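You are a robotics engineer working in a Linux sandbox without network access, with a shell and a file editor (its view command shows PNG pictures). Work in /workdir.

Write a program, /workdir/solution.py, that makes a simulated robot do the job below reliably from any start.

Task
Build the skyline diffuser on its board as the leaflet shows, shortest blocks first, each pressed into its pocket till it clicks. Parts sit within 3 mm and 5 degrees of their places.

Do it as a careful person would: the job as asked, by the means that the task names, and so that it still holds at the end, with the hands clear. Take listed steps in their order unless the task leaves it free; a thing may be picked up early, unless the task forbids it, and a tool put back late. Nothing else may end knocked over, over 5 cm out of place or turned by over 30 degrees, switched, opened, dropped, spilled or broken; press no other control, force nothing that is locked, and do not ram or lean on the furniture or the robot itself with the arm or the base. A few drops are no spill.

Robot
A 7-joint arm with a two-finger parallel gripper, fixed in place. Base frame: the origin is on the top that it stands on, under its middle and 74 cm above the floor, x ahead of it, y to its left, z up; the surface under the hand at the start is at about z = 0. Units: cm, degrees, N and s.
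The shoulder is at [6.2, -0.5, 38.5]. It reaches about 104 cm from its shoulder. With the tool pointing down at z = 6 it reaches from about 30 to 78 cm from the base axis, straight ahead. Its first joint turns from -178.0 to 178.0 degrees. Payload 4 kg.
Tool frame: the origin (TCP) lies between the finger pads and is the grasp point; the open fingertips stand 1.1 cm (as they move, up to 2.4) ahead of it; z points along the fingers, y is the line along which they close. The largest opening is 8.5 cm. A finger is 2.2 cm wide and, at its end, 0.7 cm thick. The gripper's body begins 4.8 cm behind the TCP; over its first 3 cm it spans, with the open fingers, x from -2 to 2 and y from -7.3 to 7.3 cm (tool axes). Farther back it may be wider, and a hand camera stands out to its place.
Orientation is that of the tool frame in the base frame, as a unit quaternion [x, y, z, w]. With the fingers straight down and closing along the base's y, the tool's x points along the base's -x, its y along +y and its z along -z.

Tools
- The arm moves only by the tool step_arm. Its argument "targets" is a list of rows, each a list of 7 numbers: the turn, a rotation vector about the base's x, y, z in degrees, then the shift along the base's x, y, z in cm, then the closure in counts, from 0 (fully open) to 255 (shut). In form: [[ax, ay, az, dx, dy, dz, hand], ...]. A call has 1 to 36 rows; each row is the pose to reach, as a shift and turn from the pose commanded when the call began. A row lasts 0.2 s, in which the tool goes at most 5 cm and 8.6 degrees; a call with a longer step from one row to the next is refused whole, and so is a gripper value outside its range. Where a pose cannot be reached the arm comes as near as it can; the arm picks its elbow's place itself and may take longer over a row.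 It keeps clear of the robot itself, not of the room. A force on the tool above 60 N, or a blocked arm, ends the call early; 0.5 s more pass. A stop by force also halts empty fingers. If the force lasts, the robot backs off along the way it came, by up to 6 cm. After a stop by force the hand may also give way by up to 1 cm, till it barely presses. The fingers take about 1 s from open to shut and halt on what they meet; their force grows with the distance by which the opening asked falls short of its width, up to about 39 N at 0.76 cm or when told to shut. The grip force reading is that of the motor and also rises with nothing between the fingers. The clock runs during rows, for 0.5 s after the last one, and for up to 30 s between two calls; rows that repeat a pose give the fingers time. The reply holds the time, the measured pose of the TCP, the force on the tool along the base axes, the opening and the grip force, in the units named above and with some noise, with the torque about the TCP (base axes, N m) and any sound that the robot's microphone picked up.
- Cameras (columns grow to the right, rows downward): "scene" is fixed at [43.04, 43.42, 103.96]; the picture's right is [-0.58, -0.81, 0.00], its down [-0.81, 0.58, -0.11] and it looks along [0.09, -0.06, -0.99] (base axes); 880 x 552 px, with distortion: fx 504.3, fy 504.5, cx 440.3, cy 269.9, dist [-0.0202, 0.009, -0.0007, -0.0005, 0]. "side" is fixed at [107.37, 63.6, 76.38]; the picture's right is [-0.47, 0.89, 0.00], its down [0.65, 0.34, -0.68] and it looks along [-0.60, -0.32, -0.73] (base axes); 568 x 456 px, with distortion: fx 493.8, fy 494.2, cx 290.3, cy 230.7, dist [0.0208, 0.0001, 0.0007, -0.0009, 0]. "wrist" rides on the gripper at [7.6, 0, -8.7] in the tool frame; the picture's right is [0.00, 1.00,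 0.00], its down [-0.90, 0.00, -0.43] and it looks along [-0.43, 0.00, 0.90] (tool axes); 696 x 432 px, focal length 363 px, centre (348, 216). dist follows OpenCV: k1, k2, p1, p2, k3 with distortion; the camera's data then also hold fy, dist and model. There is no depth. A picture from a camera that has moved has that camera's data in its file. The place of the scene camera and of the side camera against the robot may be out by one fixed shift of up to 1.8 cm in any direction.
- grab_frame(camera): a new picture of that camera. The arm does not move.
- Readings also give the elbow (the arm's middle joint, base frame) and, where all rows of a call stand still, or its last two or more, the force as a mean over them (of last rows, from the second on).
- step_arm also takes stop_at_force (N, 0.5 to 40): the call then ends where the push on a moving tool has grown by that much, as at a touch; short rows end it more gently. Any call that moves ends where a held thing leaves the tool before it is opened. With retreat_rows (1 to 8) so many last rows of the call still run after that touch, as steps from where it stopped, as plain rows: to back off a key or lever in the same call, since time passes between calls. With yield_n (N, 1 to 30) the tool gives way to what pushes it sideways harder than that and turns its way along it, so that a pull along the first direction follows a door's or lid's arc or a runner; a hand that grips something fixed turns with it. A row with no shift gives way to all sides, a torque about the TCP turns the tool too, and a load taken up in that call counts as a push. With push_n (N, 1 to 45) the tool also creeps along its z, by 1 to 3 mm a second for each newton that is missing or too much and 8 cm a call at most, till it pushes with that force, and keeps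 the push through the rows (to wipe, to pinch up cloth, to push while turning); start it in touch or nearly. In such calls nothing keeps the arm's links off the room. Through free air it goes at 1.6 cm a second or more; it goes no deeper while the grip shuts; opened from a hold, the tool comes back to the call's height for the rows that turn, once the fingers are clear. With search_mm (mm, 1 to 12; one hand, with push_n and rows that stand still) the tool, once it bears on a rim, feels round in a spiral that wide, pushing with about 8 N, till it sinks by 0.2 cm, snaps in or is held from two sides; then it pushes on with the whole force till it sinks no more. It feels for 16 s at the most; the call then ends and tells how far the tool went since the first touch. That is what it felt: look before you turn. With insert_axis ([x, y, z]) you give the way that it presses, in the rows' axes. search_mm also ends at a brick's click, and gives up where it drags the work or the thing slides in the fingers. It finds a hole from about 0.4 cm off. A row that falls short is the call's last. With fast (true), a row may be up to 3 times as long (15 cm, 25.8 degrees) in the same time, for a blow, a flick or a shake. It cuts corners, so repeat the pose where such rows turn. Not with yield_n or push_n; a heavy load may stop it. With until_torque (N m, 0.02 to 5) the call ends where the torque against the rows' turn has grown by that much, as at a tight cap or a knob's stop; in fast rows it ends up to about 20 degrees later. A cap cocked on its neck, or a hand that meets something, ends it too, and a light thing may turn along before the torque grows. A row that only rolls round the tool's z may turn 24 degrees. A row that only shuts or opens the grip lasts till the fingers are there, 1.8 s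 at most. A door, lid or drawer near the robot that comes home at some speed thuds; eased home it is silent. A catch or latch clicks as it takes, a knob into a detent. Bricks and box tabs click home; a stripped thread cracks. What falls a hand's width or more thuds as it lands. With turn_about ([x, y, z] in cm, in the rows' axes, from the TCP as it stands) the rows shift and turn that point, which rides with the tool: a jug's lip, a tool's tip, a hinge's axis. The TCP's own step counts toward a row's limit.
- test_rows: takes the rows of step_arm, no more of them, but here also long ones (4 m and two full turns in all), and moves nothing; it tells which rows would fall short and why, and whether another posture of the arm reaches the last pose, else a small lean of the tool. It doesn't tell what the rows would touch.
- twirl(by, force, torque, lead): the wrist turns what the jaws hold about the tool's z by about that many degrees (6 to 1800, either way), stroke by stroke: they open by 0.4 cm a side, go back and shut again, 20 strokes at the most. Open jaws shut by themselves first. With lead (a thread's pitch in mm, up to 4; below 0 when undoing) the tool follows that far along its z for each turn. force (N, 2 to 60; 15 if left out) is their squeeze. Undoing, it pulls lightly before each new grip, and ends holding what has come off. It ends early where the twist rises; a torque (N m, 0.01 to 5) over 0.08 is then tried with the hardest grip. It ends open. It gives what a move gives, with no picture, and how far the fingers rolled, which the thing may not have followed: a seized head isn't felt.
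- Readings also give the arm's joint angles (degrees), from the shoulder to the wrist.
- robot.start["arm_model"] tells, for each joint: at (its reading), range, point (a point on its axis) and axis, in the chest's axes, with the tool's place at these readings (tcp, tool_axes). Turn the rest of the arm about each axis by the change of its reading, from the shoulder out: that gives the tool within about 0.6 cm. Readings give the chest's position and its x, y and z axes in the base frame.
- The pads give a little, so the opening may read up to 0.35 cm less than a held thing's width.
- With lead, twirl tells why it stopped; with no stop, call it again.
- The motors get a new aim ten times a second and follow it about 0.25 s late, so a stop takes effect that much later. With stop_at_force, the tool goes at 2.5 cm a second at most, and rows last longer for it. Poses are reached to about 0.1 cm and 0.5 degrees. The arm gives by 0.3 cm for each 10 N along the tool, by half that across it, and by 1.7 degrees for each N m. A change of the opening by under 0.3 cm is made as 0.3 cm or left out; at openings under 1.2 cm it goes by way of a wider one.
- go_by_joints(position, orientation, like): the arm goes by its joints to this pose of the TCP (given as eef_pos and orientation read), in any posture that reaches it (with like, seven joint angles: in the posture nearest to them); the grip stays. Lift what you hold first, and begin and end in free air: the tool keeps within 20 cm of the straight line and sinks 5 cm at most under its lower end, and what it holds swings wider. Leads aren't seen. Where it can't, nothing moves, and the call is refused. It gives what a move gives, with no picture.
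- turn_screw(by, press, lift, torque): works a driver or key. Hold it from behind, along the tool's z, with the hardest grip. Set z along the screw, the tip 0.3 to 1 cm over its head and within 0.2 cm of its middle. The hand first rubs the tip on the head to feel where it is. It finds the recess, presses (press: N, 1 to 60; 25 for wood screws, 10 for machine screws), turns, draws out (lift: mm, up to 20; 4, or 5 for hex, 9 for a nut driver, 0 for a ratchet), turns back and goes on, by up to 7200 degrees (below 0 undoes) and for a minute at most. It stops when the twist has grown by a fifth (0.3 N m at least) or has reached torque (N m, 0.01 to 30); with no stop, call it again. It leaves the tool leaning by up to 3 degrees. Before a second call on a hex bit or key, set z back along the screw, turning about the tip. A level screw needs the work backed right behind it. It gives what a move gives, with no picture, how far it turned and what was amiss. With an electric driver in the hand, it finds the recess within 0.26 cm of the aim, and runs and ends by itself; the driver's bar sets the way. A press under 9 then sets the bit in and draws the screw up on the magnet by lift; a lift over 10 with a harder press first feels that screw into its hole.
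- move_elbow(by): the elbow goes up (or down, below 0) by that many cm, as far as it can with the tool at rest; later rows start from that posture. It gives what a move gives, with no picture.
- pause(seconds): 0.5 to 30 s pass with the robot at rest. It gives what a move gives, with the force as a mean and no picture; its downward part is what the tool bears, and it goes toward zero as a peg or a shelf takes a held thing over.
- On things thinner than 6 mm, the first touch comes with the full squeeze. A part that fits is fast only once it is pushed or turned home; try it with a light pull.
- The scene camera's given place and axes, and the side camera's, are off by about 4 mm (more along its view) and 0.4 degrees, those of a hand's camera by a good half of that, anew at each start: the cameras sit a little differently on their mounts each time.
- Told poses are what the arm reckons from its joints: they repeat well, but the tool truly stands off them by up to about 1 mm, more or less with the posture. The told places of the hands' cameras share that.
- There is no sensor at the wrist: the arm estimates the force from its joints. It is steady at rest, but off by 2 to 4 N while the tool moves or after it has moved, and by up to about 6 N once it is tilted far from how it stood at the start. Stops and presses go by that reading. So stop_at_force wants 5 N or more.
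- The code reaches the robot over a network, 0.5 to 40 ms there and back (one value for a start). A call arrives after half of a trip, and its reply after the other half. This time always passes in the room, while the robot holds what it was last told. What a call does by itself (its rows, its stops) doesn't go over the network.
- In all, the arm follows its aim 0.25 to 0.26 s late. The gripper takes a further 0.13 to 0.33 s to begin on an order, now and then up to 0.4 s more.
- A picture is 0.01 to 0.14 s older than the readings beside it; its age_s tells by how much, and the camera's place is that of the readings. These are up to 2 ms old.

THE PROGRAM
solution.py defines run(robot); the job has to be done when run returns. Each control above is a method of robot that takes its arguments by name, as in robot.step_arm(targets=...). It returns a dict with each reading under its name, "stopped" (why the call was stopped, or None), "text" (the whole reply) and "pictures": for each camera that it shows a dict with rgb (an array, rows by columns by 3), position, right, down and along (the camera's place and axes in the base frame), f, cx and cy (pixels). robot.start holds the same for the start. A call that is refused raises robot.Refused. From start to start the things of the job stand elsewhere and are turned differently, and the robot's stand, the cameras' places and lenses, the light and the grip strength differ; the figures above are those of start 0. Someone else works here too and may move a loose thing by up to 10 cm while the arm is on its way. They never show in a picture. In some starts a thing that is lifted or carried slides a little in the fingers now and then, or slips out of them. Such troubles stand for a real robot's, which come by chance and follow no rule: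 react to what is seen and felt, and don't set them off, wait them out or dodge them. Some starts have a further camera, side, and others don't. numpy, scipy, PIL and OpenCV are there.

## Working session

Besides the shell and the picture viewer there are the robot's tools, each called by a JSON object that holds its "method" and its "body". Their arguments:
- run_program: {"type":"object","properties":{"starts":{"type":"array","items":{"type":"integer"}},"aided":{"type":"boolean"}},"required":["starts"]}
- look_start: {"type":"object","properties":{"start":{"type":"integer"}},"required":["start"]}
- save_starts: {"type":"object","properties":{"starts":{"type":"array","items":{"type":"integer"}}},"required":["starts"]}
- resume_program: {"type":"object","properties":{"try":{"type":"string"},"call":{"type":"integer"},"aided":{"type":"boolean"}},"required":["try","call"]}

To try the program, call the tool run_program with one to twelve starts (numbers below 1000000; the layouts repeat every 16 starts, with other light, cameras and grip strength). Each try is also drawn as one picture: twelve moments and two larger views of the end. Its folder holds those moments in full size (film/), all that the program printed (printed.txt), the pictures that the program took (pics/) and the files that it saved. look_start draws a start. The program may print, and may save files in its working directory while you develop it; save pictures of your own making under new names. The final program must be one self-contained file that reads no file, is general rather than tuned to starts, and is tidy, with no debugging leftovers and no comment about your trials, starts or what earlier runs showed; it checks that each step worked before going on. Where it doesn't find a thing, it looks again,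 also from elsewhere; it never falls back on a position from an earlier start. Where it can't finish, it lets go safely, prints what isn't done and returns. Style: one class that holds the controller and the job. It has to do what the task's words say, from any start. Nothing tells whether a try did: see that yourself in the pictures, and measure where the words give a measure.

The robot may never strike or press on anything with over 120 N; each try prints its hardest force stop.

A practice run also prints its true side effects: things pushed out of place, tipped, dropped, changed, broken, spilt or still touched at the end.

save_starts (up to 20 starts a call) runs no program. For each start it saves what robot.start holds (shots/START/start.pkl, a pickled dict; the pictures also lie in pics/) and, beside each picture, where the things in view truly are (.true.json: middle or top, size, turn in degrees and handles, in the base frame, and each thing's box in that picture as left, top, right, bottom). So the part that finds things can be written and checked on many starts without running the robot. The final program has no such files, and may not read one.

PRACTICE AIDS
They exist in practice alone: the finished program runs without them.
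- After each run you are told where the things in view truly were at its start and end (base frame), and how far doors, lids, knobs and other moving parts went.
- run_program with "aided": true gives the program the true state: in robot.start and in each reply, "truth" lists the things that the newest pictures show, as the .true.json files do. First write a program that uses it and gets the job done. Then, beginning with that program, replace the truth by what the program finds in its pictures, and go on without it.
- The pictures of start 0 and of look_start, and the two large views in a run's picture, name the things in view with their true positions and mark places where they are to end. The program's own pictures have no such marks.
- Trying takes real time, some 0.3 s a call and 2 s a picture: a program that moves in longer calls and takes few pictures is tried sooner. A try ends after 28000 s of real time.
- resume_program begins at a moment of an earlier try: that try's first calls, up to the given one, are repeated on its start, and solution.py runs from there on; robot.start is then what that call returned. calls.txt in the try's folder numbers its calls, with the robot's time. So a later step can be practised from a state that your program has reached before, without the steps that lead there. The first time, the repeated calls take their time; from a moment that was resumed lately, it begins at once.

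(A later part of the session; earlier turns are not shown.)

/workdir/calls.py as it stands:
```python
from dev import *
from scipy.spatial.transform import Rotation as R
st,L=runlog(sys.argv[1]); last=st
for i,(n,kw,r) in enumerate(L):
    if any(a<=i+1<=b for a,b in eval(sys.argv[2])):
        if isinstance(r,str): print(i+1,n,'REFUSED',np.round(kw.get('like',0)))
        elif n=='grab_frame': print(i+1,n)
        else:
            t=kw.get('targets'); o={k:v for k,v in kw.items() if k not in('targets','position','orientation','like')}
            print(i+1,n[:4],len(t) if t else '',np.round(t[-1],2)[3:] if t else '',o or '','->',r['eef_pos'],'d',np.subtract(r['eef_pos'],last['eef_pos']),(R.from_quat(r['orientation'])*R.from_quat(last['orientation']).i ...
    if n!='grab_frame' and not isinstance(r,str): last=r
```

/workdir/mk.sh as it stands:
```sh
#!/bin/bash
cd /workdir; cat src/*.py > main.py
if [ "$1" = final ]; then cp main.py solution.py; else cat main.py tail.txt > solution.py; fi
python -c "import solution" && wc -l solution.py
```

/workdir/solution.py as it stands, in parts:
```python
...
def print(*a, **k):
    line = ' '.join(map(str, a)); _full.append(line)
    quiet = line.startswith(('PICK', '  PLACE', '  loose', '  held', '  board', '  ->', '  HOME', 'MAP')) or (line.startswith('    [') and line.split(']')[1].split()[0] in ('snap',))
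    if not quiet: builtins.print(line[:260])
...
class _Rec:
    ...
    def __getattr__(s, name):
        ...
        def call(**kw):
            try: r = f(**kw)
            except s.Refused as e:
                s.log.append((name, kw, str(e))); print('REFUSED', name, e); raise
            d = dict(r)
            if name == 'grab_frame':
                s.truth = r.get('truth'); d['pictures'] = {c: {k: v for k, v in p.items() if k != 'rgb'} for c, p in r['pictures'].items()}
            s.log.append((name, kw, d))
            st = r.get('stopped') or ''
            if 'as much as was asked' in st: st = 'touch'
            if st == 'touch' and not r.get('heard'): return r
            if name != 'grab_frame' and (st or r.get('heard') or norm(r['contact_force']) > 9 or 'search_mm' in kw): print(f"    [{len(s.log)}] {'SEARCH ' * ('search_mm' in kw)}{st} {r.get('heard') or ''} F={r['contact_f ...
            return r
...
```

{"method": "run_program", "body": {"starts": [101,106,115], "aided": true}}

```text
start 101: the program ran to its end; ended at 1107 s after 657 calls; force stops 0; side effects: none; picture: runs/011_start101/film.png
truly, at the start (base frame, cm): diffuser board middle [29.0, -48.1, 2.2], turned 138.0 degrees; yellow block middle [33.8, -27.6, 1.8], turned -34.0 degrees; yellow block middle [59.2, -50.3, 1.8], turned -43.0 degrees; yellow block middle [23.9, -33.2, 1.8], turned 132.0 degrees; yellow block middle [34.8, -63.5, 1.8], turned -135.0 degrees; teal block middle [44.5, -55.5, 1.9], turned 138.0 degrees; teal block middle [12.1, -23.5, 1.9], turned -147.0 degrees; teal block middle [11.7, -45.3, 3.0], turned 122.0 degrees; red block middle [47.8, -43.4, 4.3], turned 128.0 degrees; red block middle [50.4, -60.9, 4.3], turned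 138.0 degrees; red block middle [38.5, -34.1, 4.3], turned 146.0 degrees; red block middle [39.8, -73.7, 4.3], turned 167.0 degrees; black block middle [26.4, -23.4, 5.5], turned 142.0 degrees; black block middle [41.4, -61.0, 5.5], turned 160.0 degrees; black block middle [18.5, -37.7, 5.5], turned 140.0 degrees; black block middle [8.1, -36.0, 5.5], turned 102.0 degrees
truly, at the end (base frame, cm): diffuser board middle [28.9, -48.0, 2.2], turned 138.0 degrees; yellow block middle [36.9, -48.2, 5.1], turned -132.0 degrees; yellow block middle [25.3, -43.2, 5.1], turned -42.0 degrees; yellow block middle [25.9, -54.4, 5.1], turned -42.0 degrees; yellow block middle [31.2, -48.5, 5.1], turned -132.0 degrees; teal block middle [31.6, -54.1, 6.3], turned 138.0 degrees; teal block middle [19.9, -49.1, 6.3], turned -132.0 degrees; teal block middle [30.9, -42.8, 6.3], turned 48.0 degrees; red block middle [28.3, -45.8, 7.6], turned 48.0 degrees; red block middle [33.9, -45.5, 7.6], turned 138.0 degrees; red block middle [22.6, -46.1, 7.6], turned 138.0 degrees; red block middle [28.9, -57.1, 7.6], turned -42.0 degrees; black block middle [34.2, -51.2, 8.8], turned 48.0 degrees; black block middle [28.6, -51.5, 8.8], turned -132.0 degrees; black block middle [22.9, -51.8, 8.8], turned -132.0 degrees; black block middle [27.9, -40.2, 8.8], turned 138.0 degrees
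BOARD [ 28.79 -48.  ] [ 0.08  0.24 -0.36  0.04 -0.37 -0.37] 1.0 6 t 44.6
STOCK 15 views 6 cpu 7 [('t', [42.1, -53.4, 1.8], 0.0), ('t', [9.3, -25.1, 1.9], 0.0)] t 44.6
    [109]   F=[-1.5, 3.2, 14.9]  z=7.74
    [151]   F=[-3.0, 3.8, 30.5]  z=9.13
    [177]   F=[-0.7, 2.1, 17.2]  z=9.25
REFUSED go_by_joints it found no way there; nothing moved
REFUSED go_by_joints it found no way there; nothing moved
    [401]   F=[-0.7, 1.3, 15.1]  z=11.72
    [466]   F=[-1.9, 3.0, 17.1]  z=11.91
    [561]   F=[-1.4, 2.5, 33.7]  z=16.65
    [646]   F=[0.4, 2.3, 13.5]  z=14.15
The diffuser is built.
END t 1107.2 calls 657 seated 15

start 106: the program ran to its end; ended at 813 s after 515 calls; force stops 0; side effects: none; picture: runs/011_start106/film.png
truly, at the start (base frame, cm): diffuser board middle [54.5, -1.3, 2.2], turned 180.0 degrees; yellow block middle [44.6, 12.8, 1.8], turned -178.0 degrees; yellow block middle [73.4, 3.8, 1.8], turned 157.0 degrees; yellow block middle [31.3, 8.2, 1.8], turned -164.0 degrees; yellow block middle [70.8, -14.2, 1.8], turned 144.0 degrees; teal block middle [72.3, 11.7, 3.0], turned -167.0 degrees; teal block middle [33.2, -4.1, 3.0], turned -161.0 degrees; teal block middle [39.7, -12.4, 3.0], turned 169.0 degrees; red block middle [68.8, 18.4, 4.3], turned -173.0 degrees; red block middle [83.3, -0.9, 4.3], turned 180.0 degrees; red block middle [39.3, 5.1, 4.3], turned -171.0 degrees; red block middle [73.0, -4.1, 4.3], turned -148.0 degrees; black block middle [35.2, 16.8, 5.5], turned 161.0 degrees; black block middle [80.2, 5.6, 5.5], turned -179.0 degrees; black block middle [41.0, -2.0, 5.5], turned -179.0 degrees; black block middle [32.4, -12.6, 5.5], turned 156.0 degrees
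truly, at the end (base frame, cm): diffuser board middle [54.5, -1.2, 2.2], turned 180.0 degrees; yellow block middle [56.5, -8.1, 5.1], turned 180.0 degrees; yellow block middle [56.5, -0.1, 5.1], turned 90.0 degrees; yellow block middle [60.6, 3.9, 5.1], turned 90.0 degrees; yellow block middle [48.5, 0.0, 5.1], turned 180.0 degrees; teal block middle [48.5, -8.0, 6.3], turned -91.0 degrees; teal block middle [60.5, -4.1, 6.3], turned -90.0 degrees; teal block middle [52.6, 4.0, 6.3], turned 89.0 degrees; red block middle [48.5, -4.0, 7.6], turned 180.0 degrees; red block middle [56.6, 3.9, 7.6], turned 180.0 degrees; red block middle [52.5, 0.0, 7.6], turned -1.0 degrees; red block middle [60.5, -8.1, 7.6], turned -91.0 degrees; black block middle [48.6, 4.0, 8.8], turned 89.0 degrees; black block middle [56.5, -4.1, 8.8], turned -91.0 degrees; black block middle [52.5, -8.0, 8.8], turned -91.0 degrees; black block middle [60.5, -0.1, 8.8], turned 89.0 degrees
BOARD [54.36 -1.25] [ 0.15  0.13  0.09  0.41 -0.11  0.01] 1.0 6 t 42.9
STOCK 15 views 6 cpu 7 [] t 42.9
    [378]   F=[-1.7, -2.0, 15.1]  z=11.96
    [441]   F=[-2.3, -1.3, 16.2]  z=18.48
The diffuser is built.
END t 812.6 calls 515 seated 15

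start 115: the program ran to its end; ended at 864 s after 538 calls; force stops 0; side effects: none; picture: runs/011_start115/film.png
truly, at the start (base frame, cm): diffuser board middle [62.1, 3.4, 2.2], turned 177.0 degrees; yellow block middle [46.2, 13.4, 1.8], turned 150.0 degrees; yellow block middle [86.2, 8.5, 1.8], turned -42.0 degrees; yellow block middle [40.4, 2.1, 1.8], turned 159.0 degrees; yellow block middle [74.1, -12.5, 1.8], turned -170.0 degrees; teal block middle [77.3, 4.3, 3.0], turned 172.0 degrees; teal block middle [38.4, -4.4, 3.0], turned -166.0 degrees; teal block middle [41.7, -12.9, 3.0], turned 173.0 degrees; red block middle [76.4, 13.5, 4.3], turned 177.0 degrees; red block middle [86.1, -2.9, 4.3], turned 167.0 degrees; red block middle [47.5, -1.2, 4.3], turned -152.0 degrees; red block middle [84.1, -8.9, 4.3], turned -173.0 degrees; black block middle [36.7, 10.0, 5.5], turned -174.0 degrees; black block middle [77.7, -4.0, 5.5], turned -177.0 degrees; black block middle [55.6, -12.2, 5.5], turned 171.0 degrees; black block middle [34.5, -13.3, 5.5], turned -164.0 degrees
truly, at the end (base frame, cm): diffuser board middle [62.1, 3.4, 2.2], turned 177.0 degrees; yellow block middle [63.8, -3.5, 5.1], turned 177.0 degrees; yellow block middle [64.1, 4.5, 5.1], turned -93.0 degrees; yellow block middle [68.3, 8.3, 5.1], turned 87.0 degrees; yellow block middle [56.2, 4.9, 5.1], turned 177.0 degrees; teal block middle [55.8, -3.1, 6.3], turned 177.0 degrees; teal block middle [67.9, 0.3, 6.3], turned -3.0 degrees; teal block middle [60.3, 8.7, 6.3], turned 87.0 degrees; red block middle [60.1, 4.7, 7.6], turned 87.0 degrees; red block middle [67.8, -3.7, 7.6], turned 87.0 degrees; red block middle [56.0, 0.9, 7.6],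 turned 177.0 degrees; red block middle [64.3, 8.5, 7.6], turned 177.0 degrees; black block middle [64.0, 0.5, 8.8], turned -93.0 degrees; black block middle [56.3, 8.9, 8.8], turned 177.0 degrees; black block middle [59.8, -3.3, 8.8], turned -93.0 degrees; black block middle [68.1, 4.3, 8.8], turned 87.0 degrees
BOARD [62.17  3.4 ] [-0.01  0.05 -0.23  0.17 -0.14  0.08] 1.0 6 t 44.9
STOCK 15 views 6 cpu 8 [] t 44.9
    [373]   F=[-3.8, -1.2, 11.9]  z=12.13
    [505]   F=[-3.1, 0.7, 8.6]  z=16.72
The diffuser is built.
END t 863.8 calls 538 seated 15
```

```bash
cd /workdir; for d in runs/011*; do echo $d; grep -c HOME $d/full.txt; grep "NO CLICK" $d/full.txt; grep -- "->" $d/full.txt | awk '{printf "%s ",$NF}'; echo; grep held $d/full.txt | python -c "
import sys,re
for l in sys.stdin:
    v=[float(x) for x in re.search(r'moved \[(.*?)\]',l).group(1).split()]
    if max(map(abs,v[:3]))>.35 or abs(v[3])>1 or float(l.split()[1].split('/')[0])<.8: print(l.rstrip())
"; done; python t20.py 011_start101 011_start106 011_start115 | cut -c1-175; python calls.py 011_start101 '[(148,160)]' | cut -c1-220
```

```text
runs/011_start101
15
3.35 3.31 3.97 3.16 3.97 3.31 3.29 4.03 3.31 3.25 3.33 3.19 3.37 3.33 4.02 
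runs/011_start106
15
3.38 3.4 3.36 3.39 3.43 3.47 3.43 3.42 3.38 3.45 3.98 3.43 4.07 3.43 3.42 
runs/011_start115
15
3.38 3.42 3.42 3.36 3.42 3.36 3.41 3.45 3.39 3.41 3.31 3.41 3.42 3.42 3.46 
start101 51 r 47 z 9.3 zax [ 0. -0.] aim [-0.45  0.   -1.68] d [-0.01  0.01 -0.13] F0 [0.8 0.2 2.8] F [-3.2 -1.5 32.7] rot [-0.1 -0.4  0. ] snap
start101 83 r 58 z 9.3 zax [0. 0.] aim [-0.45 -0.   -1.68] d [-0.   -0.04 -0.13] F0 [-1.  -0.9  2.4] F [-5.6 -0.1 26.6] rot [ 0.1 -0.4  0.1] snap
start101 117 r 57 z 9.3 zax [-0. -0.] aim [-0.45  0.   -1.68] d [-0.01 -0.   -0.14] F0 [ 1.  -0.1  1.8] F [-3.8 -0.  25.9] rot [ 0.2 -0.5  0. ] snap
start101 151 r 54 z 9.2 zax [ 0. -0.] aim [-0.45  0.   -1.68] d [-0.01 -0.   -0.02] F0 [ 0.7 -0.4  2.6] F [-4.9 -0.8 30.5] rot [ 0.2 -0.5 -0.1] 
start101 185 r 49 z 11.8 zax [-0. -0.] aim [-0.45 -0.   -1.68] d [ 0.    0.   -0.13] F0 [ 1.  -1.1  1.9] F [-3.8  0.1 30.4] rot [ 0.2 -0.6  0. ] snap
start101 275 r 51 z 11.8 zax [-0. -0.] aim [-0.45  0.   -1.68] d [-0.    0.02 -0.12] F0 [ 0.1 -0.7  1.7] F [-3.5 -0.9 27.9] rot [-0.2 -0.6  0. ] snap
start101 375 r 60 z 11.8 zax [-0.  0.] aim [-0.45  0.   -1.68] d [-0.03 -0.02 -0.13] F0 [ 1.  -1.1  2.3] F [-3.5 -1.  24.4] rot [ 0.1 -0.7 -0. ] snap
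start101 409 r 51 z 14.3 zax [ 0. -0.] aim [-0.45  0.   -1.68] d [ 0.03  0.03 -0.12] F0 [0.3 0.1 1.8] F [-1.8  0.1 28. ] rot [ 0.1 -0.7  0.2] snap
start101 442 r 49 z 14.3 zax [ 0. -0.] aim [-0.45  0.   -1.68] d [ 0.01 -0.03 -0.13] F0 [ 0.1 -0.5  1.8] F [-1.4 -1.1 28.3] rot [-0.1 -0.5 -0.1] snap
start101 474 r 53 z 14.3 zax [-0.01  0.  ] aim [-0.45  0.   -1.68] d [-0.06  0.01 -0.15] F0 [ 0.8 -1.6  2.6] F [-2.2 -1.7 27.8] rot [-0.2 -0.6  0. ] snap
start101 529 r 62 z 14.2 zax [-0.  0.] aim [-0.45  0.   -1.68] d [-0.04 -0.03 -0.11] F0 [-0.5 -1.3  6.6] F [-2.8  0.5 28.9] rot [ 0.  -0.8  0.1] snap
start101 561 r 46 z 16.7 zax [-0.  0.] aim [-0.45  0.   -1.68] d [-0.01 -0.   -0.02] F0 [0.  0.  2.6] F [-3.  -0.1 33.5] rot [-0.1 -0.6 -0. ] 
start101 591 r 55 z 16.8 zax [0. 0.] aim [-0.45 -0.   -1.68] d [-0.07 -0.04 -0.16] F0 [ 0.4 -1.2  2.3] F [-2.4 -1.8 25.5] rot [ 0.1 -0.8 -0. ] snap
start101 621 r 56 z 16.8 zax [0. 0.] aim [-0.45  0.   -1.68] d [-0.01  0.03 -0.13] F0 [ 1.1 -0.8  1.9] F [-2.5 -0.5 25.2] rot [ 0.1 -0.7 -0. ] snap
start101 654 r 58 z 16.8 zax [-0.  0.] aim [-0.45 -0.   -1.68] d [-0.02  0.02 -0.13] F0 [ 2.4 -0.6  1.6] F [-1.4 -1.5 23.3] rot [ 0.1 -0.7 -0. ] snap
start106 50 r 42 z 9.4 zax [0. 0.] aim [-0.45  0.   -1.68] d [-0.08 -0.02 -0.13] F0 [ 0.8 -1.1  1. ] F [-2.3 -1.5 33.1] rot [-0.  -0.3 -0.1] snap
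start106 79 r 51 z 9.4 zax [-0.  0.] aim [-0.45  0.   -1.68] d [-0.01 -0.   -0.15] F0 [-0.2 -1.2  0.3] F [-5.3 -0.9 28.2] rot [ 0.  -0.7 -0. ] snap
start106 110 r 50 z 9.4 zax [0. 0.] aim [-0.45 -0.   -1.68] d [-0.04  0.01 -0.13] F0 [-0.8 -1.   1.5] F [-4.6 -1.7 28. ] rot [-0.  -0.3 -0. ] snap
start106 144 r 55 z 9.3 zax [0. 0.] aim [-0.45  0.   -1.68] d [ 0.03 -0.   -0.12] F0 [-0.3  0.4  1.4] F [-4.9 -0.5 26.5] rot [-0.1 -0.6 -0. ] snap
start106 175 r 47 z 11.9 zax [ 0.01 -0.01] aim [-0.45  0.   -1.68] d [-0.04  0.01 -0.17] F0 [0.2 0.3 0.5] F [-3.1 -0.3 30.5] rot [ 0.2 -0.6  0. ] snap
start106 206 r 43 z 11.9 zax [ 0.   -0.01] aim [-0.45  0.   -1.68] d [-0.03 -0.04 -0.15] F0 [0.9 0.2 0.6] F [-2.1  0.9 31.8] rot [ 0.1 -0.3  0.1] snap
start106 237 r 55 z 11.9 zax [ 0. -0.] aim [-0.45 -0.   -1.68] d [-0.02  0.05 -0.13] F0 [-1.3  0.3  0.5] F [-5.3  0.4 25.8] rot [ 0.2 -0.6  0. ] snap
start106 271 r 43 z 14.4 zax [-0.  0.] aim [-0.45 -0.   -1.68] d [ 0.01  0.06 -0.13] F0 [-0.5 -0.2  1. ] F [-2.1 -0.6 31. ] rot [-0.1 -0.5 -0. ] snap
start106 300 r 55 z 14.4 zax [-0.01 -0.  ] aim [-0.45 -0.   -1.68] d [ 0.   -0.01 -0.15] F0 [-0.8 -1.   0.1] F [-2.8 -0.7 25.1] rot [-0.  -0.8  0. ] snap
start106 331 r 46 z 14.4 zax [ 0. -0.] aim [-0.45  0.   -1.68] d [-0.03  0.02 -0.12] F0 [ 1.5 -0.8  0.7] F [-1.7 -1.4 29.7] rot [-0.  -0.8 -0. ] snap
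start106 386 r 51 z 14.4 zax [ 0. -0.] aim [-0.45 -0.   -1.68] d [-0.07 -0.01 -0.17] F0 [-0.5 -0.7  1.3] F [-3.1 -0.8 29.4] rot [-0.  -0.2  0. ] snap
start106 416 r 47 z 16.9 zax [-0. -0.] aim [-0.45  0.   -1.68] d [ 0.   -0.01 -0.11] F0 [-0.3 -0.9  2.3] F [-3.  -1.2 30.3] rot [ 0.1 -0.8  0. ] snap
start106 449 r 43 z 16.8 zax [-0. -0.] aim [-0.45 -0.   -1.68] d [-0.03  0.04 -0.13] F0 [ 0.2 -0.4  1.7] F [-3.5 -0.5 32.2] rot [ 0.1 -0.6  0. ] snap
start106 479 r 51 z 16.9 zax [-0.  0.] aim [-0.45 -0.   -1.68] d [ 0.01  0.01 -0.14] F0 [ 0.6 -1.   1.8] F [-2.  -0.2 27.4] rot [-0.  -0.7 -0. ] snap
start106 512 r 54 z 16.9 zax [-0.01 -0.  ] aim [-0.45  0.   -1.68] d [-0.01  0.02 -0.12] F0 [-0.4 -0.4  0.5] F [-3.1 -1.7 24.2] rot [ 0.1 -0.9  0. ] snap
start115 51 r 50 z 9.3 zax [-0.  0.] aim [-0.45 -0.   -1.68] d [-0.06 -0.   -0.14] F0 [-2.1  0.   2. ] F [-5.3  0.2 29.3] rot [ 0.  -0.6 -0. ] snap
start115 80 r 58 z 9.4 zax [-0. -0.] aim [-0.45 -0.   -1.68] d [-0.04 -0.02 -0.15] F0 [-1.4  0.8  1.4] F [-6.3  0.1 25.2] rot [-0.1 -0.6  0. ] snap
start115 134 r 58 z 9.3 zax [-0. -0.] aim [-0.45  0.   -1.68] d [ 0.02  0.03 -0.12] F0 [-0.8  0.4  0.8] F [-4.8 -0.  24.8] rot [ 0.1 -0.4  0. ] snap
start115 186 r 63 z 9.3 zax [0. 0.] aim [-0.45 -0.   -1.68] d [-0.04  0.04 -0.11] F0 [-2.3  0.1  1.5] F [-5.8  0.6 21.4] rot [-0.1 -0.6 -0. ] snap
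start115 220 r 55 z 11.9 zax [-0. -0.] aim [-0.45  0.   -1.68] d [-0.03 -0.01 -0.15] F0 [-1.1 -0.1  1.1] F [-4.9  0.7 26.2] rot [ 0.  -0.7  0. ] snap
start115 254 r 50 z 11.8 zax [0. 0.] aim [-0.45  0.   -1.68] d [ 0.02 -0.03 -0.14] F0 [-0.9 -0.2  1. ] F [-3.4 -0.6 28.4] rot [ 0.  -0.8  0.2] snap
start115 283 r 62 z 11.8 zax [-0. -0.] aim [-0.45 -0.   -1.68] d [-0.03 -0.02 -0.09] F0 [-1.5  0.1  1.8] F [-5.3  0.2 23. ] rot [-0.  -0.8 -0.2] snap
start115 316 r 50 z 14.3 zax [ 0. -0.] aim [-0.45 -0.   -1.68] d [ 0.01 -0.01 -0.13] F0 [-0.5  0.4  0.6] F [-2.8  0.6 27.5] rot [-0.  -0.3  0. ] snap
start115 348 r 54 z 14.4 zax [-0.01  0.  ] aim [-0.45  0.   -1.68] d [ 0.01  0.03 -0.16] F0 [-0.7  0.1  1. ] F [-2.6  0.7 24.5] rot [-0.  -0.9 -0.1] snap
start115 381 r 59 z 14.3 zax [0. 0.] aim [-0.45 -0.   -1.68] d [-0.03 -0.02 -0.12] F0 [-2.1  1.3  0.3] F [-4.3  1.3 21.7] rot [ 0.1 -0.5 -0. ] snap
start115 414 r 62 z 14.3 zax [-0. -0.] aim [-0.45  0.   -1.68] d [-0.04 -0.01 -0.13] F0 [-1.6  0.   2.1] F [-4.6 -0.3 21.7] rot [ 0.  -0.8  0. ] snap
start115 447 r 54 z 16.9 zax [-0. -0.] aim [-0.45 -0.   -1.68] d [-0.04 -0.02 -0.14] F0 [-0.7  0.5  0.9] F [-2.6 -0.3 25.4] rot [ 0. -1.  0.] snap
start115 474 r 51 z 16.9 zax [ 0. -0.] aim [-0.45  0.   -1.68] d [-0.05  0.01 -0.14] F0 [-0.7  0.9  1.4] F [-3.6  1.3 26.6] rot [ 0.2 -0.4  0. ] snap
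start115 504 r 58 z 16.8 zax [ 0. -0.] aim [-0.45 -0.   -1.68] d [-0.08 -0.03 -0.11] F0 [-2.6  0.8  6.6] F [-7.6  0.1 30.3] rot [ 0.1 -0.7 -0.1] snap
start115 535 r 62 z 16.9 zax [ 0. -0.] aim [-0.45  0.   -1.68] d [ 0.03 -0.01 -0.13] F0 [-2.1  0.3  1.7] F [-3.9 -0.3 21.1] rot [ 0.1 -0.8  0.2] snap
148 step 3 [  0.   0.   0. 255.]  -> [31.27, -48.44, 10.27] d [ 0.   -0.01 -0.01] [0. 0. 0.] F [-0.1, -0.7, 0.2] [0.15, -0.13, -0.12] 0.0   
149 step 2 [ -0.17   0.13   0.44 255.  ] {'stop_at_force': 9.0} -> [31.12, -48.34, 10.7] d [-0.15  0.1   0.43] [0. 0. 0.] F [-0.3, 0.1, 1.0] [0.06, -0.2, -0.05] 0.0   
150 step 5 [ -0.02   0.03  -1.99 255.  ] {'stop_at_force': 7} -> [31.1, -48.26, 9.15] d [-0.02  0.08 -1.55] [0. 0. 0.] F [0.0, -0.8, 2.6] [0.18, -0.03, -0.01] 0.0 stopped in row 5: the force on the tool   
151 step 10 [ -0.21   0.4   -1.68 255.  ]  -> [31.09, -48.25, 9.13] d [-0.01  0.01 -0.02] [-0.3 -0.4 -0.1] F [-3.0, 3.8, 30.5] [0.36, 0.0, 0.0] 0.0   
152 step 4 [  0.2   -0.39   1.66 255.  ]  -> [31.1, -48.27, 9.14] d [ 0.01 -0.02  0.01] [ 0.3  0.4 -0. ] F [-0.3, -1.1, 2.6] [0.13, -0.04, -0.02] 0.0   
153 step 2 [  0.   0.   2. 255.]  -> [31.05, -48.22, 11.14] d [-0.05  0.05  2.  ] [0. 0. 0.] F [0.7, -0.8, 0.5] [0.2, 0.06, -0.12] 0.0   
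154 step 3 [ 0.  0.  0. 93.]  -> [31.05, -48.23, 11.14] d [ 0.   -0.01  0.  ] [0. 0. 0.] F [0.6, -0.6, 0.5] [0.19, 0.06, -0.11] 5.39   
155 step 3 [ 0.    0.    3.41 93.  ]  -> [31.03, -48.23, 14.53] d [-0.02  0.    3.39] [0. 0. 0.] F [-0.7, -1.9, -0.4] [0.37, 0.07, -0.11] 5.39   
156 go_b    -> [11.41, -45.18, 14.53] d [-19.62   3.05   0.  ] [-0.  -0.2 73.4] F [1.8, -0.9, 0.3] [0.21, 0.22, -0.04] 5.39   
157 step 2 [ 0.07 -0.02  0.01 93.  ]  -> [11.57, -45.23, 14.52] d [ 0.16 -0.05 -0.01] [0.1 0.7 0.5] F [0.3, -1.9, 0.2] [0.31, 0.0, 0.0] 5.39   
158 grab_frame
159 step 12 [-0.08  0.07 -5.   93.  ] {'stop_at_force': 9.0} -> [11.44, -45.14, 9.54] d [-0.13  0.09 -4.98] [-0.1 -0.5  0. ] F [-0.7, 0.6, 1.8] [0.01, -0.14, 0.05] 5.39   
160 grab_frame
```

```bash
cd /workdir && sed -i "s/norm(r\['contact_force'\]) > 9 or/norm(r['contact_force']) > 19 or/" tail.txt && ./mk.sh && cat > summ.sh <<'E'
#!/bin/bash
for d in runs/$1*; do echo "$d home $(grep -c HOME $d/full.txt) noclick $(grep -c 'NO CLICK' $d/full.txt) z: $(grep -- '->' $d/full.txt | awk '$NF>3.6{printf "%s ",$NF}')"; grep held $d/full.txt | python -c "
import sys,re
for l in sys.stdin:
    v=[float(x) for x in re.search(r'moved \[(.*?)\]',l).group(1).split()]
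    if max(map(abs,v[:3]))>.5 or abs(v[3])>1 or float(l.split()[1].split('/')[0])<.75: print(l.rstrip())
"; grep -E "  (loose|board) 0\.[0-6]" $d/full.txt; done
E
chmod +x summ.sh
```

```text
1540 solution.py
```

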